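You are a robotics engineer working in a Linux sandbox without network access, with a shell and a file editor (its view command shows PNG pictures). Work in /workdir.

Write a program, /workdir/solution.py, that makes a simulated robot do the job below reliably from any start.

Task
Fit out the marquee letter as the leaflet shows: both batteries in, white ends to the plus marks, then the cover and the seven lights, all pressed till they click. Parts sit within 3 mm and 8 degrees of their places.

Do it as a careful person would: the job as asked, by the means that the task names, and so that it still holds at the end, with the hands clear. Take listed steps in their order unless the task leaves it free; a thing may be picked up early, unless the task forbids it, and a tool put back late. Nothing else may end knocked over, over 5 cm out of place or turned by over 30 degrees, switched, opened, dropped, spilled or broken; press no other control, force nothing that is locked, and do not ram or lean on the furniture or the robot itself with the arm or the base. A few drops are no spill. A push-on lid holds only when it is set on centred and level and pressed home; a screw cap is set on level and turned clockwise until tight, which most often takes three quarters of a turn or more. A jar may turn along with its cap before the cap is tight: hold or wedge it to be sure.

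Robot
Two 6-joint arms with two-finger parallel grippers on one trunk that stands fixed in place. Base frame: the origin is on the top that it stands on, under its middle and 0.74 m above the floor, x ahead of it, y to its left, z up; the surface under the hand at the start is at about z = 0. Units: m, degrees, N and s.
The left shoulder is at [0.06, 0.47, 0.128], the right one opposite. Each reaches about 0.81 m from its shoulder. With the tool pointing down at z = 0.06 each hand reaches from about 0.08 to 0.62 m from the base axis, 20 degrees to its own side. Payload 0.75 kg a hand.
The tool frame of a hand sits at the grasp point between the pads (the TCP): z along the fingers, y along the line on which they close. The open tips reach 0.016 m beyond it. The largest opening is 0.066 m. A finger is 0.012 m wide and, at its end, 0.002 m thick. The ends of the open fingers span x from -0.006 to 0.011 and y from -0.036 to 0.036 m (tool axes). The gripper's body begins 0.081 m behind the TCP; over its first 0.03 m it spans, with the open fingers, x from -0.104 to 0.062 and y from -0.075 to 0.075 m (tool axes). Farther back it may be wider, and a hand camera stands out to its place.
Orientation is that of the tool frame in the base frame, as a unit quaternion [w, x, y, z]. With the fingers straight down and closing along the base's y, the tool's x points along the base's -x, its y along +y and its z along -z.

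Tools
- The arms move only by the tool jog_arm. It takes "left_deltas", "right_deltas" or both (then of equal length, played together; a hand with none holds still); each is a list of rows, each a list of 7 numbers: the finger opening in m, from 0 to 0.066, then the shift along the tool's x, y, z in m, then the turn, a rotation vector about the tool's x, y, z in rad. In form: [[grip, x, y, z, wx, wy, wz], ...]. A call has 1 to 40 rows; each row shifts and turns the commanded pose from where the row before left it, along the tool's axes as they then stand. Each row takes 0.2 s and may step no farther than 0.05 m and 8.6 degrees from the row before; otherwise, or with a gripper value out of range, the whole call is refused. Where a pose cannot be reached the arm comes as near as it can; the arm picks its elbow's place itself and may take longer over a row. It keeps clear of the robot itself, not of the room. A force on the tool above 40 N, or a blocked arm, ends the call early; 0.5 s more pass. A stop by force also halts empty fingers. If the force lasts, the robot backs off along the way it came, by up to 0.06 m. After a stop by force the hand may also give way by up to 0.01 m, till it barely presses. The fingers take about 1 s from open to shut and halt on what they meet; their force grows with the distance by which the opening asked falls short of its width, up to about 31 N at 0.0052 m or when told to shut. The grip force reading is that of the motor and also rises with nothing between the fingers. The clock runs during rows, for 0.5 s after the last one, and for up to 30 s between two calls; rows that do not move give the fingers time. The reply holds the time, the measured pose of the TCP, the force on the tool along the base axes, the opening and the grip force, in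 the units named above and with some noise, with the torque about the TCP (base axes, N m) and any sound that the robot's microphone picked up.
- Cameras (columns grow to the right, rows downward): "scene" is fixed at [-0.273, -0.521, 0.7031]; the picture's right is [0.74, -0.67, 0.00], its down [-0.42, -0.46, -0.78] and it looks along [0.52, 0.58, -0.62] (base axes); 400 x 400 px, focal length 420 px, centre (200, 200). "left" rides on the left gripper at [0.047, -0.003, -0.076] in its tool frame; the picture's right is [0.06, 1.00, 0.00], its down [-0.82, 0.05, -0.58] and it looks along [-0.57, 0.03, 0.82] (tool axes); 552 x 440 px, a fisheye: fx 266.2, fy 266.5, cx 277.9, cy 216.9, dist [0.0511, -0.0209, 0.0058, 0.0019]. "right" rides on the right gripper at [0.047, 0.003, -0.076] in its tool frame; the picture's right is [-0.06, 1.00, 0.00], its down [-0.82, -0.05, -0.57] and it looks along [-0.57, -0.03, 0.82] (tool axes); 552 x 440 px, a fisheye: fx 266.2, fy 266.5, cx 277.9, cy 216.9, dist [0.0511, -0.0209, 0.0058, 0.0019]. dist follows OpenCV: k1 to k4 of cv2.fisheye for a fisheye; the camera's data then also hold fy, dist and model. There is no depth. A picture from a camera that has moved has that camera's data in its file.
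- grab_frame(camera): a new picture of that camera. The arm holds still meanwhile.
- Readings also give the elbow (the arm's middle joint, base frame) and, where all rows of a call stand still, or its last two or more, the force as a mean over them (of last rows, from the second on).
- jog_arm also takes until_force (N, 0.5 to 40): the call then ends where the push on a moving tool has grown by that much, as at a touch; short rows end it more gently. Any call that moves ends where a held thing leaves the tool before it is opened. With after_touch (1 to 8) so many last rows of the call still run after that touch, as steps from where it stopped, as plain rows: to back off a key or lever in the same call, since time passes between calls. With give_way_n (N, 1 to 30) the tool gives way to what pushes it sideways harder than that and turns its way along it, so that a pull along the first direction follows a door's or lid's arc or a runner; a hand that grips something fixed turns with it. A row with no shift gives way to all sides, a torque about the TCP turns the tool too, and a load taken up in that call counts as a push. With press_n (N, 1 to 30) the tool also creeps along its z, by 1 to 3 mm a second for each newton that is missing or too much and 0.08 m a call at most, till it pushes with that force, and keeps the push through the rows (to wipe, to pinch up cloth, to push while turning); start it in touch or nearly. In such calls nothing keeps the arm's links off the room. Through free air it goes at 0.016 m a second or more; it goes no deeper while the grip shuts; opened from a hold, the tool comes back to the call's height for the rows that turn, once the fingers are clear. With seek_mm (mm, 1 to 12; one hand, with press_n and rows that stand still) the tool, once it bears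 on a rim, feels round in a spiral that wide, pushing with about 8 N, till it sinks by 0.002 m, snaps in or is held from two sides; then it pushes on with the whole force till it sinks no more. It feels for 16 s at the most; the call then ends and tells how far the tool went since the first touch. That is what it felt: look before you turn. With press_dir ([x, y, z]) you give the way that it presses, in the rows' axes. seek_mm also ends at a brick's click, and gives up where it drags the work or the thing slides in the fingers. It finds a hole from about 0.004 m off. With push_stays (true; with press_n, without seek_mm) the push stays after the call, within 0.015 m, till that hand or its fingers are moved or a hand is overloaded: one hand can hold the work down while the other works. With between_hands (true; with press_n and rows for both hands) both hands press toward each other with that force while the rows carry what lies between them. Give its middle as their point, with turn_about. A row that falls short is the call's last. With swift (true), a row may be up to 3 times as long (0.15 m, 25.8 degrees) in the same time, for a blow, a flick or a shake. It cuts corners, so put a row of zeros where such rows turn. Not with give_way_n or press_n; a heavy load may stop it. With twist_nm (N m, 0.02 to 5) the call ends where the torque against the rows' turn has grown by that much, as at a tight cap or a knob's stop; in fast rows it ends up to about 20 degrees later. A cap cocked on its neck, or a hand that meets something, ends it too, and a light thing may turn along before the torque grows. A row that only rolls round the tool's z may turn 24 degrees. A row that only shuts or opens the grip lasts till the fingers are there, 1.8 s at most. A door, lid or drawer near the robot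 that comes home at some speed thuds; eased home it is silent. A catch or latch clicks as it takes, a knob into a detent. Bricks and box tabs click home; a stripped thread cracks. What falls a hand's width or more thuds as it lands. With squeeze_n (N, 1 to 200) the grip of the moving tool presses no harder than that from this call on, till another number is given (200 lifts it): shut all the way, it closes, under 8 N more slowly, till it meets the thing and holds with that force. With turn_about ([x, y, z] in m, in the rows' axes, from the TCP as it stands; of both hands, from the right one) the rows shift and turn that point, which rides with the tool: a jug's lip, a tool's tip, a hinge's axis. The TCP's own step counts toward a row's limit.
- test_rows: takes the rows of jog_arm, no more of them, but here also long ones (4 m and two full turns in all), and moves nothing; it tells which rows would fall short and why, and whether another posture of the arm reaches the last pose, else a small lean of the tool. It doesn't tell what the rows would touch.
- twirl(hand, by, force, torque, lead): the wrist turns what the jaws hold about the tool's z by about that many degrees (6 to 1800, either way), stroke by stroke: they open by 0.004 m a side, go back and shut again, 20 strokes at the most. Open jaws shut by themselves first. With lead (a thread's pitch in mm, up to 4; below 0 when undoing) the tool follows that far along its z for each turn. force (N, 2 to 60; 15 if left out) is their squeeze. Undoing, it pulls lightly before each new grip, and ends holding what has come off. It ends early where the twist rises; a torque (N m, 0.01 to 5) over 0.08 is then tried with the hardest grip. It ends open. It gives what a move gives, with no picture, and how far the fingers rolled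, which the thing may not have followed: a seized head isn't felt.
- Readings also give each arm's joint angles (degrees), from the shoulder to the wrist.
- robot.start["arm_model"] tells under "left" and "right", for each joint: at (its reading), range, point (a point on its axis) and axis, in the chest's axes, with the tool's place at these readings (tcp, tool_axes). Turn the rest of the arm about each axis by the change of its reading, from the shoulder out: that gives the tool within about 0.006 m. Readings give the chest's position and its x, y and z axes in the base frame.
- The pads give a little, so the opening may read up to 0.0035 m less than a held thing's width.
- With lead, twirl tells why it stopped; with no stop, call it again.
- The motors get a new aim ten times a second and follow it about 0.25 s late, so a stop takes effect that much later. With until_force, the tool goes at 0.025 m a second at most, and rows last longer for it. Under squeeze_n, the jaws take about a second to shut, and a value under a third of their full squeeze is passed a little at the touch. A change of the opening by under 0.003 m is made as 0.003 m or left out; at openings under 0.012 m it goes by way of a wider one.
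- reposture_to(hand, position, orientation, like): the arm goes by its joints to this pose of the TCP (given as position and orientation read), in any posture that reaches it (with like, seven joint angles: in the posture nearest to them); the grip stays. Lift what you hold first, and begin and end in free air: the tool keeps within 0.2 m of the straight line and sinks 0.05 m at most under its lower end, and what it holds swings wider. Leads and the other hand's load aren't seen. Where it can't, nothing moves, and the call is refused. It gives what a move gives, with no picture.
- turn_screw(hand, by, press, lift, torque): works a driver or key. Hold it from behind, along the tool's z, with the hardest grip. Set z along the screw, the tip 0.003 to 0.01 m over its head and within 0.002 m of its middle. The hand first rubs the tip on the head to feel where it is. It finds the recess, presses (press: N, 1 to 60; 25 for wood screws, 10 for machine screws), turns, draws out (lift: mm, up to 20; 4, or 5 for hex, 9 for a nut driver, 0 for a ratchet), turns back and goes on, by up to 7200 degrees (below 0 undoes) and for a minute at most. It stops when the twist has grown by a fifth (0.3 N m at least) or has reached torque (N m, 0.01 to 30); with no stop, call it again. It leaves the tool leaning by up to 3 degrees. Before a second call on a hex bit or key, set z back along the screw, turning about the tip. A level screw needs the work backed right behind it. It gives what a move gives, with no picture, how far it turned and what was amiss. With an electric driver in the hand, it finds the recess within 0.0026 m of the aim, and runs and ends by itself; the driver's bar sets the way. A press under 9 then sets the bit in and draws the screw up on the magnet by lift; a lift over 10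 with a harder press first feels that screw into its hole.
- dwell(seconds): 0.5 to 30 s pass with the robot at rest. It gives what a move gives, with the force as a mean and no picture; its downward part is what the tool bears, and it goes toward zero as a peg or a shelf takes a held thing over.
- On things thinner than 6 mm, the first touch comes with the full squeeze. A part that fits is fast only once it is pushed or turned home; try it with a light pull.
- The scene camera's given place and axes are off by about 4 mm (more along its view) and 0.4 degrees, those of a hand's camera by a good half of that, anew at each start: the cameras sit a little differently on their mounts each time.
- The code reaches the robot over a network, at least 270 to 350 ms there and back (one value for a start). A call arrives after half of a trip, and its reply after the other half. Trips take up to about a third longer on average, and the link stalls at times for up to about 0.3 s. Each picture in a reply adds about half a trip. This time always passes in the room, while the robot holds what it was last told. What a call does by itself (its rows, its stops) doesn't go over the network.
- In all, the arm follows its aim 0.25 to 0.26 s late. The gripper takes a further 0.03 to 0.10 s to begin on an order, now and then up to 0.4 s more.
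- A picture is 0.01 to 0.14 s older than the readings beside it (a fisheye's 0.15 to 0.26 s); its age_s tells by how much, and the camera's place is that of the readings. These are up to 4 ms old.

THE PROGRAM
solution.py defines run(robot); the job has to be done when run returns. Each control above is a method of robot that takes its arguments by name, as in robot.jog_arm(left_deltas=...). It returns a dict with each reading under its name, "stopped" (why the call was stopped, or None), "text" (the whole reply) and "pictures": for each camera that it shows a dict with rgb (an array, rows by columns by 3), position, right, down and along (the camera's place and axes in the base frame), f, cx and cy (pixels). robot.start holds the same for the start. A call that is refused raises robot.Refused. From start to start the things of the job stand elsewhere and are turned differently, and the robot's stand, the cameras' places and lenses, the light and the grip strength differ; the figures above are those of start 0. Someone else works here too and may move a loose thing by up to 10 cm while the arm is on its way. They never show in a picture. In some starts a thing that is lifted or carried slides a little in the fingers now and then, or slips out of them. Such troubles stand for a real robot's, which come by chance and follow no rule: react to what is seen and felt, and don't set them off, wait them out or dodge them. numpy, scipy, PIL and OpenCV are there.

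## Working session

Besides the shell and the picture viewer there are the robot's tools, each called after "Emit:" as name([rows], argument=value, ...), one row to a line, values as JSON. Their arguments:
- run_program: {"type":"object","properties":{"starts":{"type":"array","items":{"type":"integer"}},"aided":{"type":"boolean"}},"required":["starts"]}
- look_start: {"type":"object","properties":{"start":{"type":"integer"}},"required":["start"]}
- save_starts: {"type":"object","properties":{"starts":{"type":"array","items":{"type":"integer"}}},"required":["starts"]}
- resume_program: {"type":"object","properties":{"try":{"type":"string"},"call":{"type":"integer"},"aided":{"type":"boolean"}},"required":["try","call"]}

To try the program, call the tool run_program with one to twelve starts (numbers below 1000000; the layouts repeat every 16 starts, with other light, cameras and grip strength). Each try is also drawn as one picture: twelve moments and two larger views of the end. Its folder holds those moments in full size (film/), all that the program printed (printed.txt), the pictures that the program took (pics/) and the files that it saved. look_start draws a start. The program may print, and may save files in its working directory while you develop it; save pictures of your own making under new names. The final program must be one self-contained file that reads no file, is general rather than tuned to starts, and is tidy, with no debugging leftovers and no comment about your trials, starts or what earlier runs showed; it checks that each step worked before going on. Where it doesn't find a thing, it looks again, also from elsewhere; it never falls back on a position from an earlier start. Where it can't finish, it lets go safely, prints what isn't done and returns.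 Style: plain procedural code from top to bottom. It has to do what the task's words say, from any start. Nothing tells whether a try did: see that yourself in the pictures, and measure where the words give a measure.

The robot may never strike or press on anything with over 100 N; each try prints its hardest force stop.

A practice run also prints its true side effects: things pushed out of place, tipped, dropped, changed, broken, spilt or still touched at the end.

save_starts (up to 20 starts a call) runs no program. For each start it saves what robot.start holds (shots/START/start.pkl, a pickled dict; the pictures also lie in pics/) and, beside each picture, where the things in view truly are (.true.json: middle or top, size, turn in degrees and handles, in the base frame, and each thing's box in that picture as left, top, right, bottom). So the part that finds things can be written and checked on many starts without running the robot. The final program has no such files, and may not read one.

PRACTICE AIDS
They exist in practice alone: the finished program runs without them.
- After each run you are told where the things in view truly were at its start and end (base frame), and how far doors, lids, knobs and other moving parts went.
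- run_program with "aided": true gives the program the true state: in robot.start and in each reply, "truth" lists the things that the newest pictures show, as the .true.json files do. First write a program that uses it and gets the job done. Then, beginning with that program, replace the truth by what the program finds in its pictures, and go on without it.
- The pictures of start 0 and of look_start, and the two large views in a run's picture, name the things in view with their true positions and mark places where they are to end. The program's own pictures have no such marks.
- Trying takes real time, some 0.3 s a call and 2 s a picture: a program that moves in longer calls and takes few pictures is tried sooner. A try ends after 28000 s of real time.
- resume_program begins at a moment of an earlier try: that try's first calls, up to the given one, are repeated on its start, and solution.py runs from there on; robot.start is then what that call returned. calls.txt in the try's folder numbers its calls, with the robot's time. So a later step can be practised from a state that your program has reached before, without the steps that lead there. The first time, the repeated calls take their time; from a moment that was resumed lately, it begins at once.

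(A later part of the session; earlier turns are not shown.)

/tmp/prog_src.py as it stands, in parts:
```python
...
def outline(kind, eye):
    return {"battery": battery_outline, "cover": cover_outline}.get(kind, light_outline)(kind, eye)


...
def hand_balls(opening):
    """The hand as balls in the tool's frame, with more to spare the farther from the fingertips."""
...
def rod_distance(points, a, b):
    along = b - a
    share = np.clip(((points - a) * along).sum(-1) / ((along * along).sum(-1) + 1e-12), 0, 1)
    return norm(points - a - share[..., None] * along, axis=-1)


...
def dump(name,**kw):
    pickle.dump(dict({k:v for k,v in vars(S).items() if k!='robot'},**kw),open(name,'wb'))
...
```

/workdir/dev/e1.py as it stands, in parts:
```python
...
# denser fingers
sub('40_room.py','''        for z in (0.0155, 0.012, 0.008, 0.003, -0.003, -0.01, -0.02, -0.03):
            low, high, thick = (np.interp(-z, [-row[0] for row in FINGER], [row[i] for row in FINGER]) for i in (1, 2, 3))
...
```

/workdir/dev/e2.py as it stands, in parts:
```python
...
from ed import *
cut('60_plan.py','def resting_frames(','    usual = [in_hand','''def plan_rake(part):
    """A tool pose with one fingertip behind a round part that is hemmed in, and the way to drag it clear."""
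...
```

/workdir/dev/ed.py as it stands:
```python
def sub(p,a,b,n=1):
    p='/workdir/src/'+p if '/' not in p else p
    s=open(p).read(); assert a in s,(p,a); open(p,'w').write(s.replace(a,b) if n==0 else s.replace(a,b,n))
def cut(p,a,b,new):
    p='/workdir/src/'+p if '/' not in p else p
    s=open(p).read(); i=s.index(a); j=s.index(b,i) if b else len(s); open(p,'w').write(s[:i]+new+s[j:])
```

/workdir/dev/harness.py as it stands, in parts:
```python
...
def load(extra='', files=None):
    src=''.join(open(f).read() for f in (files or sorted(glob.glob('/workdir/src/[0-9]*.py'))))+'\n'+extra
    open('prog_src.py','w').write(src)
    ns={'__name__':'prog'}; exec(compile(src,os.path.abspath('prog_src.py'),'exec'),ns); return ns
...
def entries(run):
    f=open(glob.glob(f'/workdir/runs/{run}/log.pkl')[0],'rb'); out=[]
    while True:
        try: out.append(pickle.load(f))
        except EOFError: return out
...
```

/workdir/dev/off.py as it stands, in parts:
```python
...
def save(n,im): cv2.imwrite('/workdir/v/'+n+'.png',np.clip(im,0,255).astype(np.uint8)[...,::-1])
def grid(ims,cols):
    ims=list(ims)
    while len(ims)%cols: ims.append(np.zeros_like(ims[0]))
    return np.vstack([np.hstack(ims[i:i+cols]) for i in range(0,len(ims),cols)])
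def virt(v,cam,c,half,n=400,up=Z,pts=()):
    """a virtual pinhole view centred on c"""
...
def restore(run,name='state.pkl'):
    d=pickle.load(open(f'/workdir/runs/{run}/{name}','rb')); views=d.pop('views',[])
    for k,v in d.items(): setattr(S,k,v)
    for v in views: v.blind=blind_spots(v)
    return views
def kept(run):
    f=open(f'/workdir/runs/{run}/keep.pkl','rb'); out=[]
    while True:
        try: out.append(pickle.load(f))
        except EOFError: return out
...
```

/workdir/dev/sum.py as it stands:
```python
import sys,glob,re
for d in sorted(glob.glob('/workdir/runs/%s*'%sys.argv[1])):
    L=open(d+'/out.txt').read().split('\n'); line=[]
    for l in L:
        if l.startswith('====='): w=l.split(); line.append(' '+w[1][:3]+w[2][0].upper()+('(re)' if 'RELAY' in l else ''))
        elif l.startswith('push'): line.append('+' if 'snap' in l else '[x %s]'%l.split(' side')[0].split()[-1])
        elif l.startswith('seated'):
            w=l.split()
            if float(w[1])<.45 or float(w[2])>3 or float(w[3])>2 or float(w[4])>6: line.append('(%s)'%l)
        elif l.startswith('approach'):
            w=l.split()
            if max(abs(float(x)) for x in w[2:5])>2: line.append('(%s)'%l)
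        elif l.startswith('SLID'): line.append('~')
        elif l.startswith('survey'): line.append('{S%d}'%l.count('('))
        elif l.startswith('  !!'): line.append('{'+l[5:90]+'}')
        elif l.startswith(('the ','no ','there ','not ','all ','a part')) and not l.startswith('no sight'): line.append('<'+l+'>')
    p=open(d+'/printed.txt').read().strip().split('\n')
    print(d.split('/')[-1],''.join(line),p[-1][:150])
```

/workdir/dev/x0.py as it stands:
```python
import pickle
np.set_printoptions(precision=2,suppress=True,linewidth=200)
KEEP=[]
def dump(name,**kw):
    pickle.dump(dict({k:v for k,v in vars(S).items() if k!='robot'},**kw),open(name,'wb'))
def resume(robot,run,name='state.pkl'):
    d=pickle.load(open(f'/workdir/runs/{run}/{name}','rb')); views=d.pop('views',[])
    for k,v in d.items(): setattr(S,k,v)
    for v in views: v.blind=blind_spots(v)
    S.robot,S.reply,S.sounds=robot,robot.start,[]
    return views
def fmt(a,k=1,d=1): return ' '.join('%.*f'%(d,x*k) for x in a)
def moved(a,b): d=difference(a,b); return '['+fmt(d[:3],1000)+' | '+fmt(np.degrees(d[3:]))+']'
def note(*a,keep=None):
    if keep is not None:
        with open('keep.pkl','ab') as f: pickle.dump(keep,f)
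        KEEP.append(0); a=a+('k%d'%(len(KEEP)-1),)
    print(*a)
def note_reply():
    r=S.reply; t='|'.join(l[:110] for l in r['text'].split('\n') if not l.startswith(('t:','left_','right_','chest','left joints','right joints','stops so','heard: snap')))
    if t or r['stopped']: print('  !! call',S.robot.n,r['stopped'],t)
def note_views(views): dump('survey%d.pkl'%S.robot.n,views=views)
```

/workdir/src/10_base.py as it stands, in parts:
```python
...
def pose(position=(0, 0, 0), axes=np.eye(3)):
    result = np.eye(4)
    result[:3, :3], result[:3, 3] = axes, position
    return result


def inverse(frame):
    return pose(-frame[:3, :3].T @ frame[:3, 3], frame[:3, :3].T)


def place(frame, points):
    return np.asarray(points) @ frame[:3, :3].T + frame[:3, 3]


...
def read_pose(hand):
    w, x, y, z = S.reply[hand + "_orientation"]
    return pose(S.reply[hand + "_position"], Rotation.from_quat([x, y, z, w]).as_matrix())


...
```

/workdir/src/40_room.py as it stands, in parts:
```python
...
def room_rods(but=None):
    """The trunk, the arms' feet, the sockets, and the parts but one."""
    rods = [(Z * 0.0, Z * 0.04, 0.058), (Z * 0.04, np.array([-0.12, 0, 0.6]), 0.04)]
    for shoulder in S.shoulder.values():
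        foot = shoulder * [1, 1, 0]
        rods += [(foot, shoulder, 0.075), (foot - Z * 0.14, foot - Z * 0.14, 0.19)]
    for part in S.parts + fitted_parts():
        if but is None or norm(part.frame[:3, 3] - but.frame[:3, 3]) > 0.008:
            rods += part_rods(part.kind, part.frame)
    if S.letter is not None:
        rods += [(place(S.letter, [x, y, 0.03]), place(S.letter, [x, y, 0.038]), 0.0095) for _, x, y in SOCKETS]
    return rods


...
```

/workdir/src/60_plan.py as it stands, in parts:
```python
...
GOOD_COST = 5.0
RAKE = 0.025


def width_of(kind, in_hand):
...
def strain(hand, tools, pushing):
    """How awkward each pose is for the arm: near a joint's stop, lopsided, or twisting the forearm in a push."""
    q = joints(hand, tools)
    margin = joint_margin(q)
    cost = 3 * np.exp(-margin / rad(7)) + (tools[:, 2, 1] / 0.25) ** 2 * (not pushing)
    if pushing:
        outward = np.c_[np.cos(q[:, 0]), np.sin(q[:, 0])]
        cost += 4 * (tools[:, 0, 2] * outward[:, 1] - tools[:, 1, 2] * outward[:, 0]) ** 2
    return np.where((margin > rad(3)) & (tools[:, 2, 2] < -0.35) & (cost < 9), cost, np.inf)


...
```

```bash
cd /workdir; python dev/sum.py 023; grep -B2 -A10 "= rake" runs/023*/out.txt | cut -c1-220; grep -h "^seated" runs/02[23]*/out.txt | awk '{print $2}' | sort -n | head -30 | tr '\n' ' '; df -h /workdir | tail -1
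```

```text
023_start54 {S10} batL+ batL+ covL+ bluR+ greR+ greR+ yelR+ yelR+ yelR+ yelR+<all parts are fitted> 
023_start55 {S10} batL+ batL+ covL+ bluR+ greR{call 208 None right hand out of reach, approached as far as the arm can: row 2 (row 2}{call 209 None right hand out of reach, approached as far as the arm can: row 1 (row 1}{call 210 None right hand out of reach, approached as far as the arm can: row 1 (row 1}{call 211 None right hand out of reach, approached as far as the arm can: row 1 (row 1}{call 212 None right hand out of reach, approached as far as the arm can: row 1 (row 1}{call 213 None right hand out of reach, approached as far as the arm can: row 1 (row 1}{call 214 None right hand out of reach, approached as far as the arm can: row 1 (row 1}{call 215 None right hand out of reach, approached as far as the arm can: row 1 (row 1}{call 216 None right hand out of reach, approached as far as the arm can: row 1 (row 1}{call 217 None right hand out of reach, approached as far as the arm can: row 1 (row 1}{call 218 None right hand out of reach, approached as far as the arm can: row 1 (row 1}{call 219 None right hand out of reach, approached as far as the arm can: row 1 (row 1}{call 220 None right hand out of reach, approached as far as the arm can: row 1 (row 1}{call 221 None right hand out of reach, approached as far as the arm can: row 1 (row 1}{call 222 None right hand out of reach, approached as far as the arm can: row 1 (row 1}(approach 14 -11.0 -16.9 25.9 a1.4)<the fingers did not get round the green light>{S6} greR+ greR(re) greL+ yelR+ yelR+ yelR+ yelR(re) yelL+<all parts are fitted> 
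023_start56 {S10} batL+ batL+ covL[x 2.2:33] preL+ bluL+ greR~+ greR+ yelR+ yelR~+ yelR+ yelR+<all parts are fitted> 
023_start57 {S10} batL+ batL+ covL+ bluL+ greR+ greR+ yelR+ yelR+ yelR+ yelR(re)~ yelR+<all parts are fitted> 
023_start58 {S10} batL+ batL+ covL+ bluR+ greR+ greR+ yelR+ yelR+ yelR{call 352 None right hand out of reach, approached as far as the arm can: row 27 (row }{call 354 None right hand out of reach, approached as far as the arm can: row 1 (row 1}{call 355 None right hand out of reach, approached as far as the arm can: row 1 (row 1}{call 356 None right hand out of reach, approached as far as the arm can: row 1 (row 1}{call 357 None right hand out of reach, approached as far as the arm can: row 1 (row 1}{call 358 None right hand out of reach, approached as far as the arm can: row 1 (row 1}{call 359 None right hand out of reach, approached as far as the arm can: row 1 (row 1}{call 360 None right hand out of reach, approached as far as the arm can: row 1 (row 1}{call 361 None right hand out of reach, approached as far as the arm can: row 1 (row 1}{call 362 None right hand out of reach, approached as far as the arm can: row 1 (row 1}{call 363 None right hand out of reach, approached as far as the arm can: row 1 (row 1}{call 364 None right hand out of reach, approached as far as the arm can: row 1 (row 1}{call 365 None right hand out of reach, approached as far as the arm can: row 1 (row 1}{call 366 None right hand out of reach, approached as far as the arm can: row 1 (row 1}{call 367 None right hand out of reach, approached as far as the arm can: row 1 (row 1}{call 368 None right hand out of reach, approached as far as the arm can: row 1 (row 1}(approach 14 -3.3 -24.9 44.7 a4.8)<the fingers did not get round the yellow light>{S2} yelR+ yelR+<all parts are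 fitted> 
023_start59 {S10} batL+ batL<the fingers missed the battery>{S9} batL+ covL[x 1.3:30]~~+ bluR+ greR+ greR[x 9.2:17]+ yelR+ yelR+ yelR{call 423 None right hand out of reach, approached as far as the arm can: row 2 (row 2}{call 424 None right hand out of reach, approached as far as the arm can: row 1 (row 1}{call 425 None right hand out of reach, approached as far as the arm can: row 1 (row 1}{call 426 None right hand out of reach, approached as far as the arm can: row 1 (row 1}{call 427 None right hand out of reach, approached as far as the arm can: row 1 (row 1}{call 428 None right hand out of reach, approached as far as the arm can: row 1 (row 1}{call 429 None right hand out of reach, approached as far as the arm can: row 1 (row 1}{call 430 None right hand out of reach, approached as far as the arm can: row 1 (row 1}{call 431 None right hand out of reach, approached as far as the arm can: row 1 (row 1}{call 432 None right hand out of reach, approached as far as the arm can: row 1 (row 1}{call 433 None right hand out of reach, approached as far as the arm can: row 1 (row 1}{call 434 None right hand out of reach, approached as far as the arm can: row 1 (row 1}{call 435 None right hand out of reach, approached as far as the arm can: row 1 (row 1}{call 436 None right hand out of reach, approached as far as the arm can: row 1 (row 1}{call 437 None right hand out of reach, approached as far as the arm can: row 1 (row 1}(approach 14 -18.0 9.5 24.7 a1.3)<the fingers did not get round the yellow light>{S2} yelR{call 476 None right hand out of reach, approached as far as the arm can: row 1 (row 1}{call 478 None right hand out of reach, approached as far as the arm can: row 1 (row 1}{call 480 None right hand out of reach, approached as far as the arm can: row 1 (row 1}+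 yelR+<all parts are fitted> 
023_start60 {S10} batL+ batR~+ covL+ bluR+ greR+ greR(re)(approach 6 0.8 -0.2 2.9 a0.3) greR+ yelR+ yelR+ yelR+ yelR+<all parts are fitted> 
023_start61 {S10} batL+ batL+ covL+ bluR(re) bluR+ greR+ greR(re) greR[x 8.3:16]+ yelR+ yelR+ yelR{call 418 None right hand out of reach, approached as far as the arm can: row 1 (row 1}{call 419 None right hand out of reach, approached as far as the arm can: row 1 (row 1}{call 420 None right hand out of reach, approached as far as the arm can: row 1 (row 1}{call 421 None right hand out of reach, approached as far as the arm can: row 1 (row 1}{call 422 None right hand out of reach, approached as far as the arm can: row 1 (row 1}{call 423 None right hand out of reach, approached as far as the arm can: row 1 (row 1}{call 424 None right hand out of reach, approached as far as the arm can: row 1 (row 1}{call 425 None right hand out of reach, approached as far as the arm can: row 1 (row 1}{call 426 None right hand out of reach, approached as far as the arm can: row 1 (row 1}{call 427 None right hand out of reach, approached as far as the arm can: row 1 (row 1}{call 428 None right hand out of reach, approached as far as the arm can: row 1 (row 1}{call 429 None right hand out of reach, approached as far as the arm can: row 1 (row 1}{call 430 None right hand out of reach, approached as far as the arm can: row 1 (row 1}{call 431 None right hand out of reach, approached as far as the arm can: row 1 (row 1}{call 432 None right hand out of reach, approached as far as the arm can: row 1 (row 1}(approach 14 3.4 -25.2 36.8 a1.1)<the fingers did not get round the yellow light>{S2} yelR+ yelR+<all parts are fitted> 
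023_start62 {S10} batL+ batL+ covL+ bluR+ greR+ greR+ yelR+ yelR+ yelR(re) yelR+ yelR(re) yelR+<all parts are fitted> 
023_start63 {S10} batL+ batL+ covL~+ bluR+ greR+ greR+ yelR+ yelR+ yelR(re) yelR+ yelR(re) yelR[x 9.2:18]+<all parts are fitted> 
023_start66 {S10} batL~+ batL+ covL+ bluR+ greR{call 187 None right hand out of reach, approached as far as the arm can: row 33 (row }{call 189 None right hand out of reach, approached as far as the arm can: row 1 (row 1}{call 190 None right hand out of reach, approached as far as the arm can: row 1 (row 1}{call 191 None right hand out of reach, approached as far as the arm can: row 1 (row 1}{call 192 None right hand out of reach, approached as far as the arm can: row 1 (row 1}{call 193 None right hand out of reach, approached as far as the arm can: row 1 (row 1}{call 194 None right hand out of reach, approached as far as the arm can: row 1 (row 1}{call 195 None right hand out of reach, approached as far as the arm can: row 1 (row 1}{call 196 None right hand out of reach, approached as far as the arm can: row 1 (row 1}{call 197 None right hand out of reach, approached as far as the arm can: row 1 (row 1}{call 198 None right hand out of reach, approached as far as the arm can: row 1 (row 1}{call 199 None right hand out of reach, approached as far as the arm can: row 1 (row 1}{call 200 None right hand out of reach, approached as far as the arm can: row 1 (row 1}{call 201 None right hand out of reach, approached as far as the arm can: row 1 (row 1}{call 202 None right hand out of reach, approached as far as the arm can: row 1 (row 1}{call 203 None right hand out of reach, approached as far as the arm can: row 1 (row 1}(approach 14 -23.5 -18.5 60.4 a2.4)<the fingers did not get round the green light>{S6} greR{call 235 None right hand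 out of reach, approached as far as the arm can: row 22 (row }{call 237 None right hand out of reach, approached as far as the arm can: row 1 (row 1}{call 238 None right hand out of reach, approached as far as the arm can: row 1 (row 1}{call 239 None right hand out of reach, approached as far as the arm can: row 1 (row 1}{call 240 None right hand out of reach, approached as far as the arm can: row 1 (row 1}{call 241 None right hand out of reach, approached as far as the arm can: row 1 (row 1}{call 242 None right hand out of reach, approached as far as the arm can: row 1 (row 1}{call 243 None right hand out of reach, approached as far as the arm can: row 1 (row 1}{call 244 None right hand out of reach, approached as far as the arm can: row 1 (row 1}{call 245 None right hand out of reach, approached as far as the arm can: row 1 (row 1}{call 246 None right hand out of reach, approached as far as the arm can: row 1 (row 1}{call 247 None right hand out of reach, approached as far as the arm can: row 1 (row 1}{call 248 None right hand out of reach, approached as far as the arm can: row 1 (row 1}{call 249 None right hand out of reach, approached as far as the arm can: row 1 (row 1}{call 250 None right hand out of reach, approached as far as the arm can: row 1 (row 1}{call 251 None right hand out of reach, approached as far as the arm can: row 1 (row 1}(approach 14 -2.7 -23.3 57.5 a16.1)<the fingers did not get round the green light>{S6} greR+(seated 0.43 2.0 0.5 1 k21) greR(re) greR+ yelR+ yelR{call 432 None right hand out of reach, approached as far as the arm can: row 1 (row 1}{call 433 None right hand out of reach, approached as far as the arm can: row 1 (row 1}{call 434 None right hand out of reach, approached as far as the arm can: row 1 (row 1}{call 435 None right hand out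 of reach, approached as far as the arm can: row 1 (row 1}{call 436 None right hand out of reach, approached as far as the arm can: row 1 (row 1}{call 437 None right hand out of reach, approached as far as the arm can: row 1 (row 1}{call 438 None right hand out of reach, approached as far as the arm can: row 1 (row 1}{call 439 None right hand out of reach, approached as far as the arm can: row 1 (row 1}{call 440 None right hand out of reach, approached as far as the arm can: row 1 (row 1}{call 441 None right hand out of reach, approached as far as the arm can: row 1 (row 1}{call 442 None right hand out of reach, approached as far as the arm can: row 1 (row 1}{call 443 None right hand out of reach, approached as far as the arm can: row 1 (row 1}{call 444 None right hand out of reach, approached as far as the arm can: row 1 (row 1}{call 445 None right hand out of reach, approached as far as the arm can: row 1 (row 1}(approach 14 5.9 -17.2 20.0 a1.7)<the fingers did not get round the yellow light>{S3} yelR{call 483 None right hand out of reach, approached as far as the arm can: row 1 (row 1}+ yelR(re) yelR+ rakR<no yellow light could be gripped where it lay>{S1} yelR+<all parts are fitted> 
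023_start68 {S10} batL+ batL+ covL+ bluR+ greR+(seated 0.38 0.7 0.7 0 k19) greR(re)~<the green light did not stay where it was laid>{S5} greR[x 8.6:17]+ yelR+ yelR+ yelR(re) yelR+ yelR(re) yelR+<all parts are fitted> 
runs/023_start66/out.txt-push 8.1:2 7.8:6 7.1:5 6.2:6 5.6:7 4.3:8 3.8:10 3.4:11 -0.3:8 side 1.2 -0.3 ['snap']
runs/023_start66/out.txt-seated 0.70 1.3 -0.1 4 k44
runs/023_start66/out.txt:===== rake right cost -0.9 -0.00 -1.00 0.00 call 564
runs/023_start66/out.txt-refit 0.93 [-0.0 0.0 -0.5 | 0.0 -0.1 -0.5] k45
runs/023_start66/out.txt-approach 11 1.0 0.1 0.5 a0.2
runs/023_start66/out.txt-no yellow light could be gripped where it lay
runs/023_start66/out.txt-survey [('yel', '256 -182 23')]
runs/023_start66/out.txt-===== yellow right cost 3.4 direct call 608
runs/023_start66/out.txt-refit 0.92 [0.2 -0.1 -0.5 | 0.2 -0.2 0.6] k46
runs/023_start66/out.txt-approach 8 0.2 -0.2 -1.7 a0.2
runs/023_start66/out.txt-grip 19.6
runs/023_start66/out.txt-in hand 0.82 [1.5 -0.6 1.2 | 1.5 0.4 0.2] k47
runs/023_start66/out.txt-in hand 0.84 [-0.1 0.1 0.0 | 0.1 0.2 0.5] k48
0.34 0.36 0.38 0.43 0.46 0.49 0.50 0.52 0.53 0.54 0.55 0.55 0.57 0.57 0.58 0.58 0.58 0.58 0.58 0.59 0.59 0.59 0.59 0.59 0.59 0.59 0.59 0.59 0.59 0.59 /dev/vda        252G  7.8G   74G  10% /
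```

```bash
cd /workdir && cat > dev/a.py <<'E'
from off import *
import glob
for run in sorted(glob.glob('/workdir/runs/023*'))+sorted(glob.glob('/workdir/runs/019*')):
    E_=harness.entries(run.split('/')[-1]); last=-9
    for i,(n,kw,r) in enumerate(E_):
        if 'out of reach' in r['text']:
            if i-last>3:
                l=[l for l in r['text'].split('\n') if 'out of reach' in l][0]; h=l.split()[0]
                print(run[-7:],i,np.array(r[h+'_position']),np.array(r[h+'_joint angles']),r[h+'_gripper_width'],'\n    ',l[55:420])
            last=i
E
python dev/a.py
```

```text
start55 208 [ 0.26 -0.36  0.06] [  4.8 -25.    0.  156.6  50.   39.4  99.7] 0.0329 
     an: row 2 (row 2: the arm would meet the robot's body; short by 0.006 m and 0.0 degrees)
start58 352 [ 0.17 -0.23  0.08] [ 44.8 -25.6   0.  158.   67.   28.8  89.3] 0.0328 
     an: row 27 (row 27: the arm would meet the robot's body; short by 0.006 m and 4.0 degrees)
start59 423 [ 0.15 -0.32  0.04] [ 97.   -3.9   0.  147.9 -34.7  69.  -35. ] 0.033 
     an: row 2 (row 2: the arm would meet the robot's body; short by 0.003 m and 0.0 degrees)
start59 476 [ 0.17 -0.34  0.02] [ 80.   -8.5   0.  151.  -31.   56.3 -53. ] 0.033 
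     an: row 1 (row 1: the arm would meet the robot's body; short by 0.003 m and 0.0 degrees)
start61 418 [ 0.13 -0.27  0.07] [ 45.5 -31.3   0.  159.3  45.1  40.3  91.7] 0.0328 
     an: row 1 (row 1: the arm would meet the robot's body; short by 0.005 m and 0.0 degrees)
start66 187 [ 0.2  -0.26  0.09] [ 82.4 -31.4   0.  159.9 -66.9  37.8 -95.4] 0.0329 
     an: row 33 (row 33: the arm would meet the robot's body; short by 0.018 m and 1.0 degrees)
start66 235 [ 0.22 -0.27  0.09] [ 31.5 -30.8   0.  159.8  69.4  28.8  87. ] 0.0329 
     an: row 22 (row 22: the arm would meet the robot's body; short by 0.011 m and 7.0 degrees)
start66 432 [ 0.2  -0.33  0.04] [  4.1  -2.6   0.  149.8  46.2  66.1  22.7] 0.033 
     an: row 1 (row 1: the arm would meet the robot's body; short by 0.008 m and 0.0 degrees)
start66 483 [ 0.19 -0.31  0.03] [ 21.3 -10.5   0.  151.9  40.2  51.5  45.4] 0.033 
     an: row 1 (row 1: the arm would meet the robot's body; short by 0.004 m and 0.0 degrees)
start39 322 [ 0.27 -0.35  0.06] [  9.6 -23.2   0.  155.6  47.4  34.5 106. ] 0.0329 
     an: row 1 (row 1: the arm would meet the robot's body; short by 0.006 m and 0.0 degrees)
```

```bash
cd /workdir && cat > dev/self.py <<'E'
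from off import *
import glob
if not os.path.exists('/workdir/dev/self.pkl') or len(sys.argv)>1:
    rec=[]
    for run in sorted(glob.glob('/workdir/runs/0[12]*')):
        if not os.path.exists(run+'/log.pkl'): continue
        try: E_=harness.entries(run.split('/')[-1])
        except Exception: continue
        st=E_[0][2]
        if 'arm_model' not in st: continue
        chest = pose(st["chest position"], np.array(st["chest axes"]).T)
        sh={hand: place(chest, st["arm_model"][hand]["point"][1]) for hand in HANDS}
        for i,(n,kw,r) in enumerate(E_):
            if n!='jog_arm': continue
            h='left' if 'left_deltas' in kw else 'right'; S.reply=r
            rec.append((run[-11:],i,h,"robot's body" in r['text'],read_pose(h),sh[h],np.array(r[h+'_joint angles']),r[h+'_gripper_width']))
    pickle.dump(rec,open('/workdir/dev/self.pkl','wb'))
rec=pickle.load(open('/workdir/dev/self.pkl','rb'))
rows=[];seen=set()
for run,i,h,bad,T,sh,q,w in rec:
    if q[3]<138: continue
    key=(run,bad,tuple(np.round(T[:3,3]/.006)))
    if key in seen: continue
    seen.add(key)
    P=place(T,np.array([[0,0,0],[0,0,-.1],[0,0,-.2],[-.1,0,-.11],[.06,0,-.1],[0,.07,-.1],[0,-.07,-.1]]))-sh*[1,1,0]
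    rows.append((bad,run,i,q[[0,1,3,4,5,6]],np.hypot(P[:,0],P[:,1]),P[:,2]))
for bad in (True,False):
    print(bad)
    for b,run,i,q,r,z in sorted([x for x in rows if x[0]==bad],key=lambda x:x[4][1])[:28]:
        print(run,i,fmt(q,1,0),'| r',fmt(r,1000,0),'| z',fmt(z,1000,0))
E
python dev/self.py
```

```text
True
023_start61 418 46 -31 159 45 40 92 | r 216 170 131 117 210 221 135 | z 65 148 231 100 181 149 147
023_start59 476 80 -8 151 -31 56 -53 | r 174 180 197 203 188 110 249 | z 21 108 196 70 137 116 101
023_start59 423 97 -4 148 -35 69 -35 | r 170 182 215 217 177 117 250 | z 40 115 189 55 155 119 111
023_start66 187 82 -31 160 -67 38 -95 | r 250 185 129 109 227 172 219 | z 93 161 229 97 203 175 146
023_start66 190 82 -31 160 -67 37 -96 | r 249 185 129 109 227 172 219 | z 91 159 228 96 201 174 145
023_start66 440 4 -2 150 46 66 23 | r 196 188 207 223 179 256 120 | z 41 109 178 44 153 118 101
023_start66 432 4 -3 150 46 66 23 | r 196 188 208 224 179 257 121 | z 42 110 178 45 153 119 101
023_start55 208 5 -25 157 50 39 100 | r 234 189 152 116 235 232 165 | z 63 144 226 97 178 134 155
023_start66 483 21 -10 152 40 52 45 | r 202 190 191 211 196 260 120 | z 28 114 200 71 144 118 110
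023_start66 235 32 -31 160 69 29 87 | r 261 193 130 126 232 230 177 | z 91 159 228 93 203 157 161
019_start39 322 10 -23 156 47 34 106 | r 243 197 158 120 245 237 177 | z 57 141 225 97 173 133 150
019_start39 323 10 -23 156 48 34 106 | r 243 198 158 120 245 237 178 | z 56 140 224 96 172 132 149
023_start58 352 45 -26 158 67 29 89 | r 265 203 145 131 244 239 186 | z 76 149 222 89 190 145 154
False
023_start61 433 33 -44 156 37 58 94 | r 191 147 114 109 184 204 107 | z 110 192 274 144 226 194 190
023_start66 204 97 -45 158 -53 55 -105 | r 215 153 105 83 194 135 194 | z 129 197 265 133 239 210 184
023_start66 252 21 -47 160 51 45 103 | r 223 155 97 93 193 197 138 | z 125 193 261 126 237 191 194
023_start58 369 35 -41 158 50 44 104 | r 229 167 114 101 208 209 148 | z 113 186 258 124 227 182 190
023_start61 416 44 -33 158 43 43 92 | r 214 168 131 120 207 221 132 | z 73 156 239 108 190 158 154
023_start55 223 -5 -36 153 41 55 105 | r 215 171 139 109 215 221 141 | z 109 190 271 141 224 180 199
019_start39 332 3 -36 153 38 50 112 | r 223 178 141 109 223 223 152 | z 104 187 270 140 220 179 195
023_start59 487 80 -19 147 -28 69 -61 | r 175 180 196 203 187 110 249 | z 74 161 249 123 189 168 155
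023_start59 477 80 -8 151 -31 56 -53 | r 174 180 197 203 188 110 249 | z 21 108 196 70 137 116 101
023_start59 473 81 -10 150 -30 58 -53 | r 174 180 198 205 187 111 250 | z 28 116 203 77 144 123 109
023_start59 474 80 -9 150 -31 57 -53 | r 175 181 199 205 188 111 250 | z 24 111 198 72 139 118 104
023_start59 472 82 -11 149 -29 61 -54 | r 174 182 201 208 187 112 251 | z 37 124 212 85 153 132 117
023_start59 471 83 -13 148 -28 64 -56 | r 173 182 203 209 187 113 252 | z 45 133 220 94 161 141 125
011_start14 55 43 -47 148 33 41 -63 | r 253 183 115 234 153 224 161 | z 185 253 321 330 211 267 239
011_start13 54 49 -48 148 24 38 -58 | r 254 183 113 234 155 224 160 | z 182 251 320 324 211 271 230
023_start58 441 49 -24 155 32 41 95 | r 212 183 159 143 222 241 136 | z 47 138 230 107 163 140 137
023_start58 439 48 -29 152 28 47 99 | r 213 183 158 146 220 242 135 | z 72 163 255 132 188 166 161
023_start68 53 46 -48 148 28 39 -61 | r 254 183 114 234 154 224 161 | z 186 254 322 329 213 272 236
019_start36 53 45 -47 147 29 40 -63 | r 254 183 116 234 156 226 159 | z 185 254 323 328 214 273 236
023_start62 52 43 -46 147 33 41 -64 | r 255 185 118 236 155 227 162 | z 186 254 322 331 212 268 240
/010_start4 51 45 -47 147 29 40 -63 | r 256 185 117 236 157 227 162 | z 186 254 323 329 214 273 236
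/011_start9 36 16 -41 145 42 56 -95 | r 243 186 139 222 172 244 137 | z 173 246 320 317 208 264 229
023_start55 206 3 -29 155 46 44 103 | r 231 186 150 115 231 230 160 | z 79 161 242 113 194 150 171
023_start59 469 85 -16 146 -27 68 -56 | r 177 186 207 217 188 118 255 | z 66 154 241 115 182 160 147
022_start52 52 46 -46 147 29 39 -63 | r 257 187 119 237 159 229 163 | z 184 253 322 327 212 271 235
019_start39 636 5 -14 142 21 76 21 | r 162 187 222 264 150 240 149 | z 75 162 248 120 191 169 154
023_start61 54 49 -47 147 23 37 -58 | r 258 187 118 239 159 228 164 | z 183 252 321 324 213 274 231
023_start66 479 18 -15 150 37 58 48 | r 197 187 192 213 191 257 118 | z 49 134 220 91 165 138 131
```

```bash
cd /workdir && cat >> dev/self.py <<'E'
print()
out=[]
for run,i,h,bad,T,sh,q,w in rec:
    if q[3]<138: continue
    B=hand_balls(w); P=place(T,B[:,:3]); foot=sh*[1,1,0]
    d=(rod_distance(P,foot,sh)-B[:,3]).min(); d2=(rod_distance(P,foot,sh-Z*.04)-B[:,3]).min()
    out.append((bad,round(d*1000),round(d2*1000)))
print(sorted(set(o[1:] for o in out if o[0]))); print(sorted(set(o[1:] for o in out if not o[0]))[:50])
E
python dev/self.py | tail -2
```

```text
[(82, 84), (83, 84), (83, 85), (87, 89), (87, 90), (88, 89), (88, 90), (89, 90), (89, 91), (94, 95), (94, 96), (95, 96), (95, 97), (98, 100), (98, 102), (99, 100), (99, 102), (99, 103), (100, 101), (100, 103), (101, 102), (104, 106), (104, 107), (105, 106), (105, 107), (106, 106), (106, 107), (107, 107), (109, 109)]
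[(59, 75), (65, 77), (66, 88), (74, 84), (80, 95), (82, 88), (82, 97), (87, 92), (89, 93), (89, 97), (90, 101), (95, 96), (96, 98), (96, 102), (96, 108), (97, 97), (97, 99), (98, 99), (98, 100), (99, 101), (99, 102), (99, 112), (100, 100), (100, 104), (100, 106), (101, 104), (101, 106), (102, 102), (102, 117), (103, 103), (103, 105), (104, 104), (104, 105), (104, 111), (104, 112), (104, 113), (104, 114), (105, 105), (105, 106), (105, 108), (105, 119), (106, 106), (106, 107), (106, 112), (107, 107), (107, 108), (107, 109), (107, 111), (107, 119), (108, 108)]
```

```bash
cd /workdir && grep -B9 -A3 "did not stay" runs/023_start68/out.txt | cut -c1-200; for s in 59 61 63 68; do grep -B7 -A7 "^push.*\[\]" runs/023_start$s/out.txt | grep -v "^grip\|^refit" | cut -c1-170; echo; done
```

```text
===== green right cost 2.1 RELAY call 229
refit 0.96 [-0.1 0.2 -0.7 | -0.2 0.2 -0.1] k20
approach 7 0.1 0.5 0.1 a0.4
grip 19.5
in hand 0.44 [1.2 0.9 0.0 | -0.0 -0.1 1.6] k21
SLID 0.66 [1.1 1.0 0.5 | 0.2 17.4 1.5]
rest 336 3.461974556380107
approach 8 -0.6 -0.1 -0.7 a0.1
refit 0.16 [-0.0 -0.3 -0.5 | 0.0 -0.0 -3.6] k22
the green light did not stay where it was laid
survey [('gre', '331 -138 21'), ('yel', '183 -167 41'), ('yel', '158 -274 12'), ('yel', '352 -82 21'), ('yel', '179 -69 23')]
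===== green right cost 3.1 direct call 282
refit 0.96 [0.2 -0.2 -0.3 | -0.2 -0.1 0.2] k23
approach 7 -0.0 0.6 -0.9 a0.3
in hand 1.00 [0.2 0.5 -0.2 | -0.0 0.2 -0.1] k10
in hand 0.83 [-0.1 -0.1 0.3 | 0.1 0.2 -0.0] k11
local [0.5 -0.7 -0.2 | -0.0 -0.2 0.3]
put -78 28 79 -0 73 12 z -0.00 -0.00 -1.00
approach 7 0.1 -0.4 0.0 a0.1
push 5.0:2 4.8:5 4.5:6 3.6:9 2.0:9 1.9:12 1.8:16 1.8:15 1.7:18 1.7:18 1.7:22 1.6:24 1.6:27 1.6:25 1.5:30 1.3:30 side 0.5 -1.3 []
in hand 0.54 [-0.5 0.1 -1.0 | 0.1 -4.7 -0.3] k12
SLID 0.80 [2.6 0.2 -1.8 | 0.1 -10.0 -0.7]
in hand 0.50 [0.1 -0.2 -0.3 | 0.1 0.2 0.1] k13
SLID 0.83 [-3.1 -0.4 1.0 | 0.4 4.6 0.7]
local [0.3 -0.5 -0.4 | -0.1 -0.2 0.2]
put -79 32 73 1 80 11 z 0.01 0.09 -1.00
approach 9 0.7 0.3 0.0 a0.2
--
approach 8 -0.2 0.1 -0.6 a0.3
in hand 0.80 [-0.7 0.4 1.4 | -0.0 -0.2 0.0] k24
in hand 0.90 [0.1 0.1 -1.0 | -0.1 -0.0 0.1] k25
local [0.1 0.5 0.0 | -0.0 -0.0 0.1]
put 53 11 129 119 25 -137 z 0.15 0.81 -0.56
approach 9 0.7 -0.1 0.5 a0.5
push 10.0:4 9.7:6 9.6:7 9.5:10 9.5:11 9.5:12 9.6:13 9.5:14 9.2:17 side 3.1 0.5 []
in hand 0.55 [-0.4 0.0 -0.3 | -0.3 -0.6 0.4] k26
in hand 0.80 [-0.2 -0.0 0.4 | 0.1 -0.2 -0.1] k27
local [0.3 -0.4 0.2 | -0.0 0.1 -0.0]
put 53 10 129 117 24 -136 z 0.15 0.81 -0.57
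approach 8 -0.2 0.6 0.8 a0.3
push 9.4:2 9.0:6 7.8:7 6.8:6 5.8:6 5.0:7 4.6:9 4.1:9 0.3:10 side -1.5 0.2 ['snap']
seated 0.57 0.5 0.4 1 k28

approach 8 -0.2 -0.5 -1.3 a0.2
in hand 0.92 [0.8 0.1 0.5 | 0.0 -0.1 -0.0] k27
in hand 0.79 [0.2 0.2 -0.9 | 0.2 0.0 -0.2] k28
local [0.3 0.2 0.1 | 0.1 0.1 -0.0]
put 55 18 112 77 27 -100 z -0.01 0.76 -0.65
approach 7 0.4 -0.1 0.3 a0.4
push 9.8:2 8.7:3 8.6:6 8.5:8 8.5:8 8.5:11 8.5:12 8.5:14 8.4:15 8.3:16 side -1.1 2.5 []
in hand 0.82 [0.1 -0.0 -0.6 | 0.1 -0.3 -0.1] k29
in hand 0.89 [0.3 0.1 -0.3 | 0.3 0.1 -0.3] k30
local [-0.1 0.2 -0.0 | 0.0 0.0 -0.0]
put 55 18 112 76 27 -98 z -0.02 0.75 -0.66
approach 6 0.1 -0.4 -1.1 a0.3
push 7.8:4 6.6:4 6.2:8 6.0:8 4.9:7 3.6:13 3.4:12 -0.3:11 side 1.3 -0.9 ['snap']
seated 0.71 0.5 0.3 1 k31

approach 6 -0.2 -0.1 0.2 a0.2
in hand 0.85 [0.6 1.1 0.1 | 0.0 -0.0 -0.0] k43
in hand 0.70 [0.5 0.0 -1.4 | 0.4 0.1 -0.3] k44
local [0.5 0.3 -0.1 | -0.0 0.1 0.2]
put 55 22 97 29 31 -46 z 0.09 0.57 -0.82
approach 6 -0.4 0.1 0.5 a0.4
push 9.8:6 9.8:5 9.7:9 9.6:10 9.5:11 9.5:12 9.4:13 9.4:16 9.3:16 9.2:18 side 1.2 -0.7 []
in hand 0.71 [-0.3 0.0 -0.3 | -0.3 -2.6 0.2] k45
in hand 0.68 [0.8 0.4 -0.4 | 1.3 0.1 -0.8] k46
local [-0.2 -0.3 -0.2 | 0.0 -0.1 -0.1]
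put 58 22 96 17 31 -24 z 0.16 0.52 -0.84
approach 10 0.5 0.2 0.8 a0.2
push 11.0:3 9.8:4 9.1:3 7.5:4 6.9:8 6.0:8 5.8:8 5.2:10 4.8:11 4.7:11 4.7:12 4.7:12 4.7:16 4.6:16 4.5:17 4.3:18 -0.3:19 side -1.5 -2.7 ['snap']
seated 0.65 0.7 0.8 0 k47

approach 11 -0.1 0.4 -0.4 a0.2
in hand 1.00 [-1.0 1.2 0.0 | -0.1 -0.1 0.3] k24
in hand 0.82 [0.5 0.3 -1.1 | 0.1 -0.0 -0.1] k25
local [0.2 0.1 -0.0 | -0.0 0.1 0.0]
put 53 21 119 114 36 -138 z -0.01 0.89 -0.46
approach 6 0.6 0.4 1.0 a0.4
push 9.3:2 9.2:5 9.1:5 8.9:7 8.9:9 8.9:8 8.8:10 8.8:12 8.8:14 8.8:15 8.6:17 side 0.6 -0.5 []
in hand 0.87 [0.6 0.1 -1.1 | 0.2 0.7 -0.3] k26
in hand 0.82 [-0.3 0.0 0.5 | 0.0 -0.1 -0.0] k27
local [0.1 0.3 0.2 | -0.0 0.1 0.1]
put 78 21 119 -115 37 140 z 0.68 0.58 -0.45
approach 6 -0.0 0.8 0.0 a0.4
push 8.5:4 8.3:4 7.7:7 6.9:6 6.0:8 4.9:6 4.5:9 4.1:9 3.9:10 -0.3:9 side -0.7 -1.0 ['snap']
seated 0.66 1.3 0.4 1 k28
```

```bash
cd /workdir && cat > dev/a.py <<'E'
from off import *
ims=[]
for run,ids in (('023_start59',(25,26)),('023_start61',(28,29)),('023_start63',(44,45)),('023_start68',(25,26)),('022_start50',(27,28)),('023_start68',(20,21))):
    restore(run); K=kept(run)
    for i in ids:
        v,cam,kind,F=K[i][:4]; c=place(F,Z*.015)
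        pts=[(place(F,p[0]),(255,0,0) if nm=='white' else (255,0,255)) for nm,p in outline(kind,place(inverse(F),cam[:3,3])) if len(p[0])]
        im=virt(v,cam,c,.026,320,-cam[:3,1],pts); cv2.putText(im,run[-2:]+' k%d'%i,(3,14),0,.5,(255,255,0),1); ims.append(im)
save('a',grid(ims,4))
E
python dev/a.py
```

```text
(no output)
```

View /workdir/v/a.png

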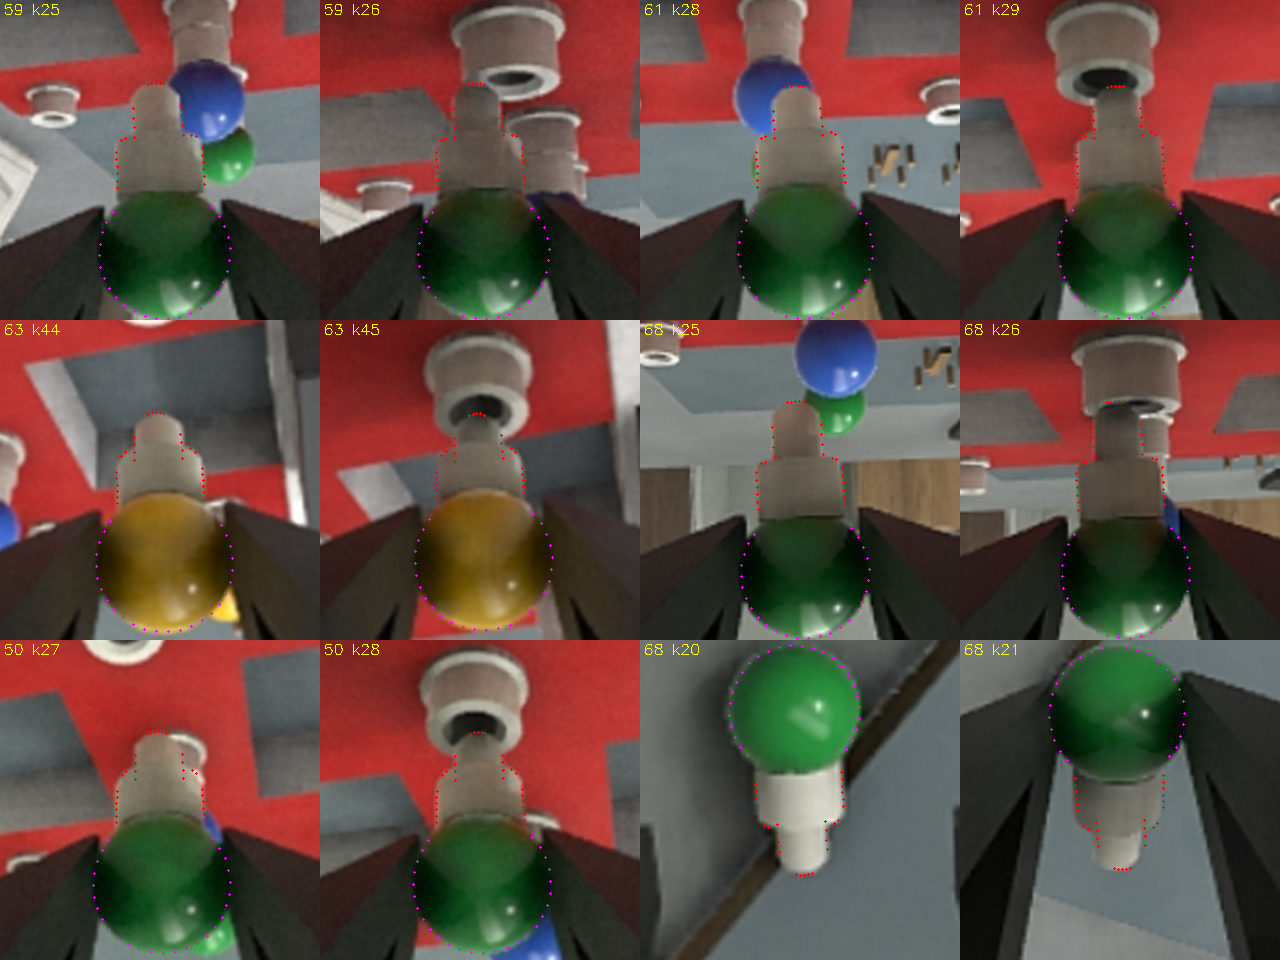

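```bash
cd /workdir && cat > dev/e3.py <<'E'
import sys; sys.path.insert(0,'/workdir/dev')
from ed import *
sub('40_room.py','(foot, shoulder, 0.075)','(foot, shoulder, 0.093)')
sub('60_plan.py','''    """How awkward each pose is for the arm: near a joint's stop, lopsided, or twisting the forearm in a push."""''',
'''    """How awkward each pose is: near a joint's stop or the arm's own foot, lopsided, or twisting the forearm in a push."""''')
sub('60_plan.py','''    if pushing:
        outward''','''    corners = np.einsum("nij,mj->nmi", tools[:, :3, :3], GRIPPER_CORNERS) + tools[:, None, :3, 3]
    cost += np.clip((0.142 - rod_distance(corners, S.shoulder[hand] * [1, 1, 0], S.shoulder[hand]).min(1)) * 500, 0, 5)
    if pushing:
        outward''')
sub('60_plan.py','RAKE = 0.025\n','RAKE = 0.025\nGRIPPER_CORNERS = np.array([(-0.1, 0, -0.11), (0.06, 0, -0.1), (0, -0.07, -0.1), (0, 0.07, -0.1)])\n')
E
python dev/e3.py; cat > dev/xd.py <<'E'
import random
class Dropper:
    """practice only: opens the fingers in mid-carry to exercise the recovery"""
    def __init__(s,r):
        s._r=r; s.rng=random.Random(str(r.start['left_position'])); s.count=0
    def __getattr__(s,n): return getattr(s._r,n)
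    def jog_arm(s,**kw):
        h='left' if 'left_deltas' in kw else 'right'; rows=kw[h+'_deltas']
        moving=[r for r in rows if any(r[1:])]
        if S.held and S.held.hand==h and rows[0][0]==0 and len(moving)>=6 and s.count<7 and s.rng.random()<(0.42 if len(moving)>9 else 0.1):
            s.count+=1
            k=s.rng.randint(len(moving)//3,len(moving)); z=[0.]*6
            s._r.jog_arm(**{h+'_deltas':rows[:k]+[[0.]+z]})
            r=s._r.jog_arm(**{h+'_deltas':[[0.03]+z]*3+[[0.]+z]*3})
            print('DROP',S.held.kind,fmt(r[h+'_position'],1000,0),'call',s._r.n)
            return dict(r,stopped='emulated')
        return s._r.jog_arm(**kw)
_run2=run
def run(robot): _run2(Dropper(robot))
E
dev/use.sh x0.py x8.py xd.py; sed -i "s/elif l.startswith('  !!'): line.append('{'+l\[5:90\]+'}')/elif l.startswith('  !!') and 'emulated' not in l and not (line and line[-1].startswith('{call')): line.append('{'+l[5:60]+'}')\n        elif l.startswith('DROP'): line.append('DROP')/" dev/sum.py; python dev/sum.py 023_start66
```

```text
023_start66 {S10} batL~+ batL+ covL+ bluR+ greR{call 187 None right hand out of reach, approached as fa}(approach 14 -23.5 -18.5 60.4 a2.4)<the fingers did not get round the green light>{S6} greR{call 235 None right hand out of reach, approached as fa}(approach 14 -2.7 -23.3 57.5 a16.1)<the fingers did not get round the green light>{S6} greR+(seated 0.43 2.0 0.5 1 k21) greR(re) greR+ yelR+ yelR{call 432 None right hand out of reach, approached as fa}(approach 14 5.9 -17.2 20.0 a1.7)<the fingers did not get round the yellow light>{S3} yelR{call 483 None right hand out of reach, approached as fa}+ yelR(re) yelR+ rakR<no yellow light could be gripped where it lay>{S1} yelR+<all parts are fitted> 
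```

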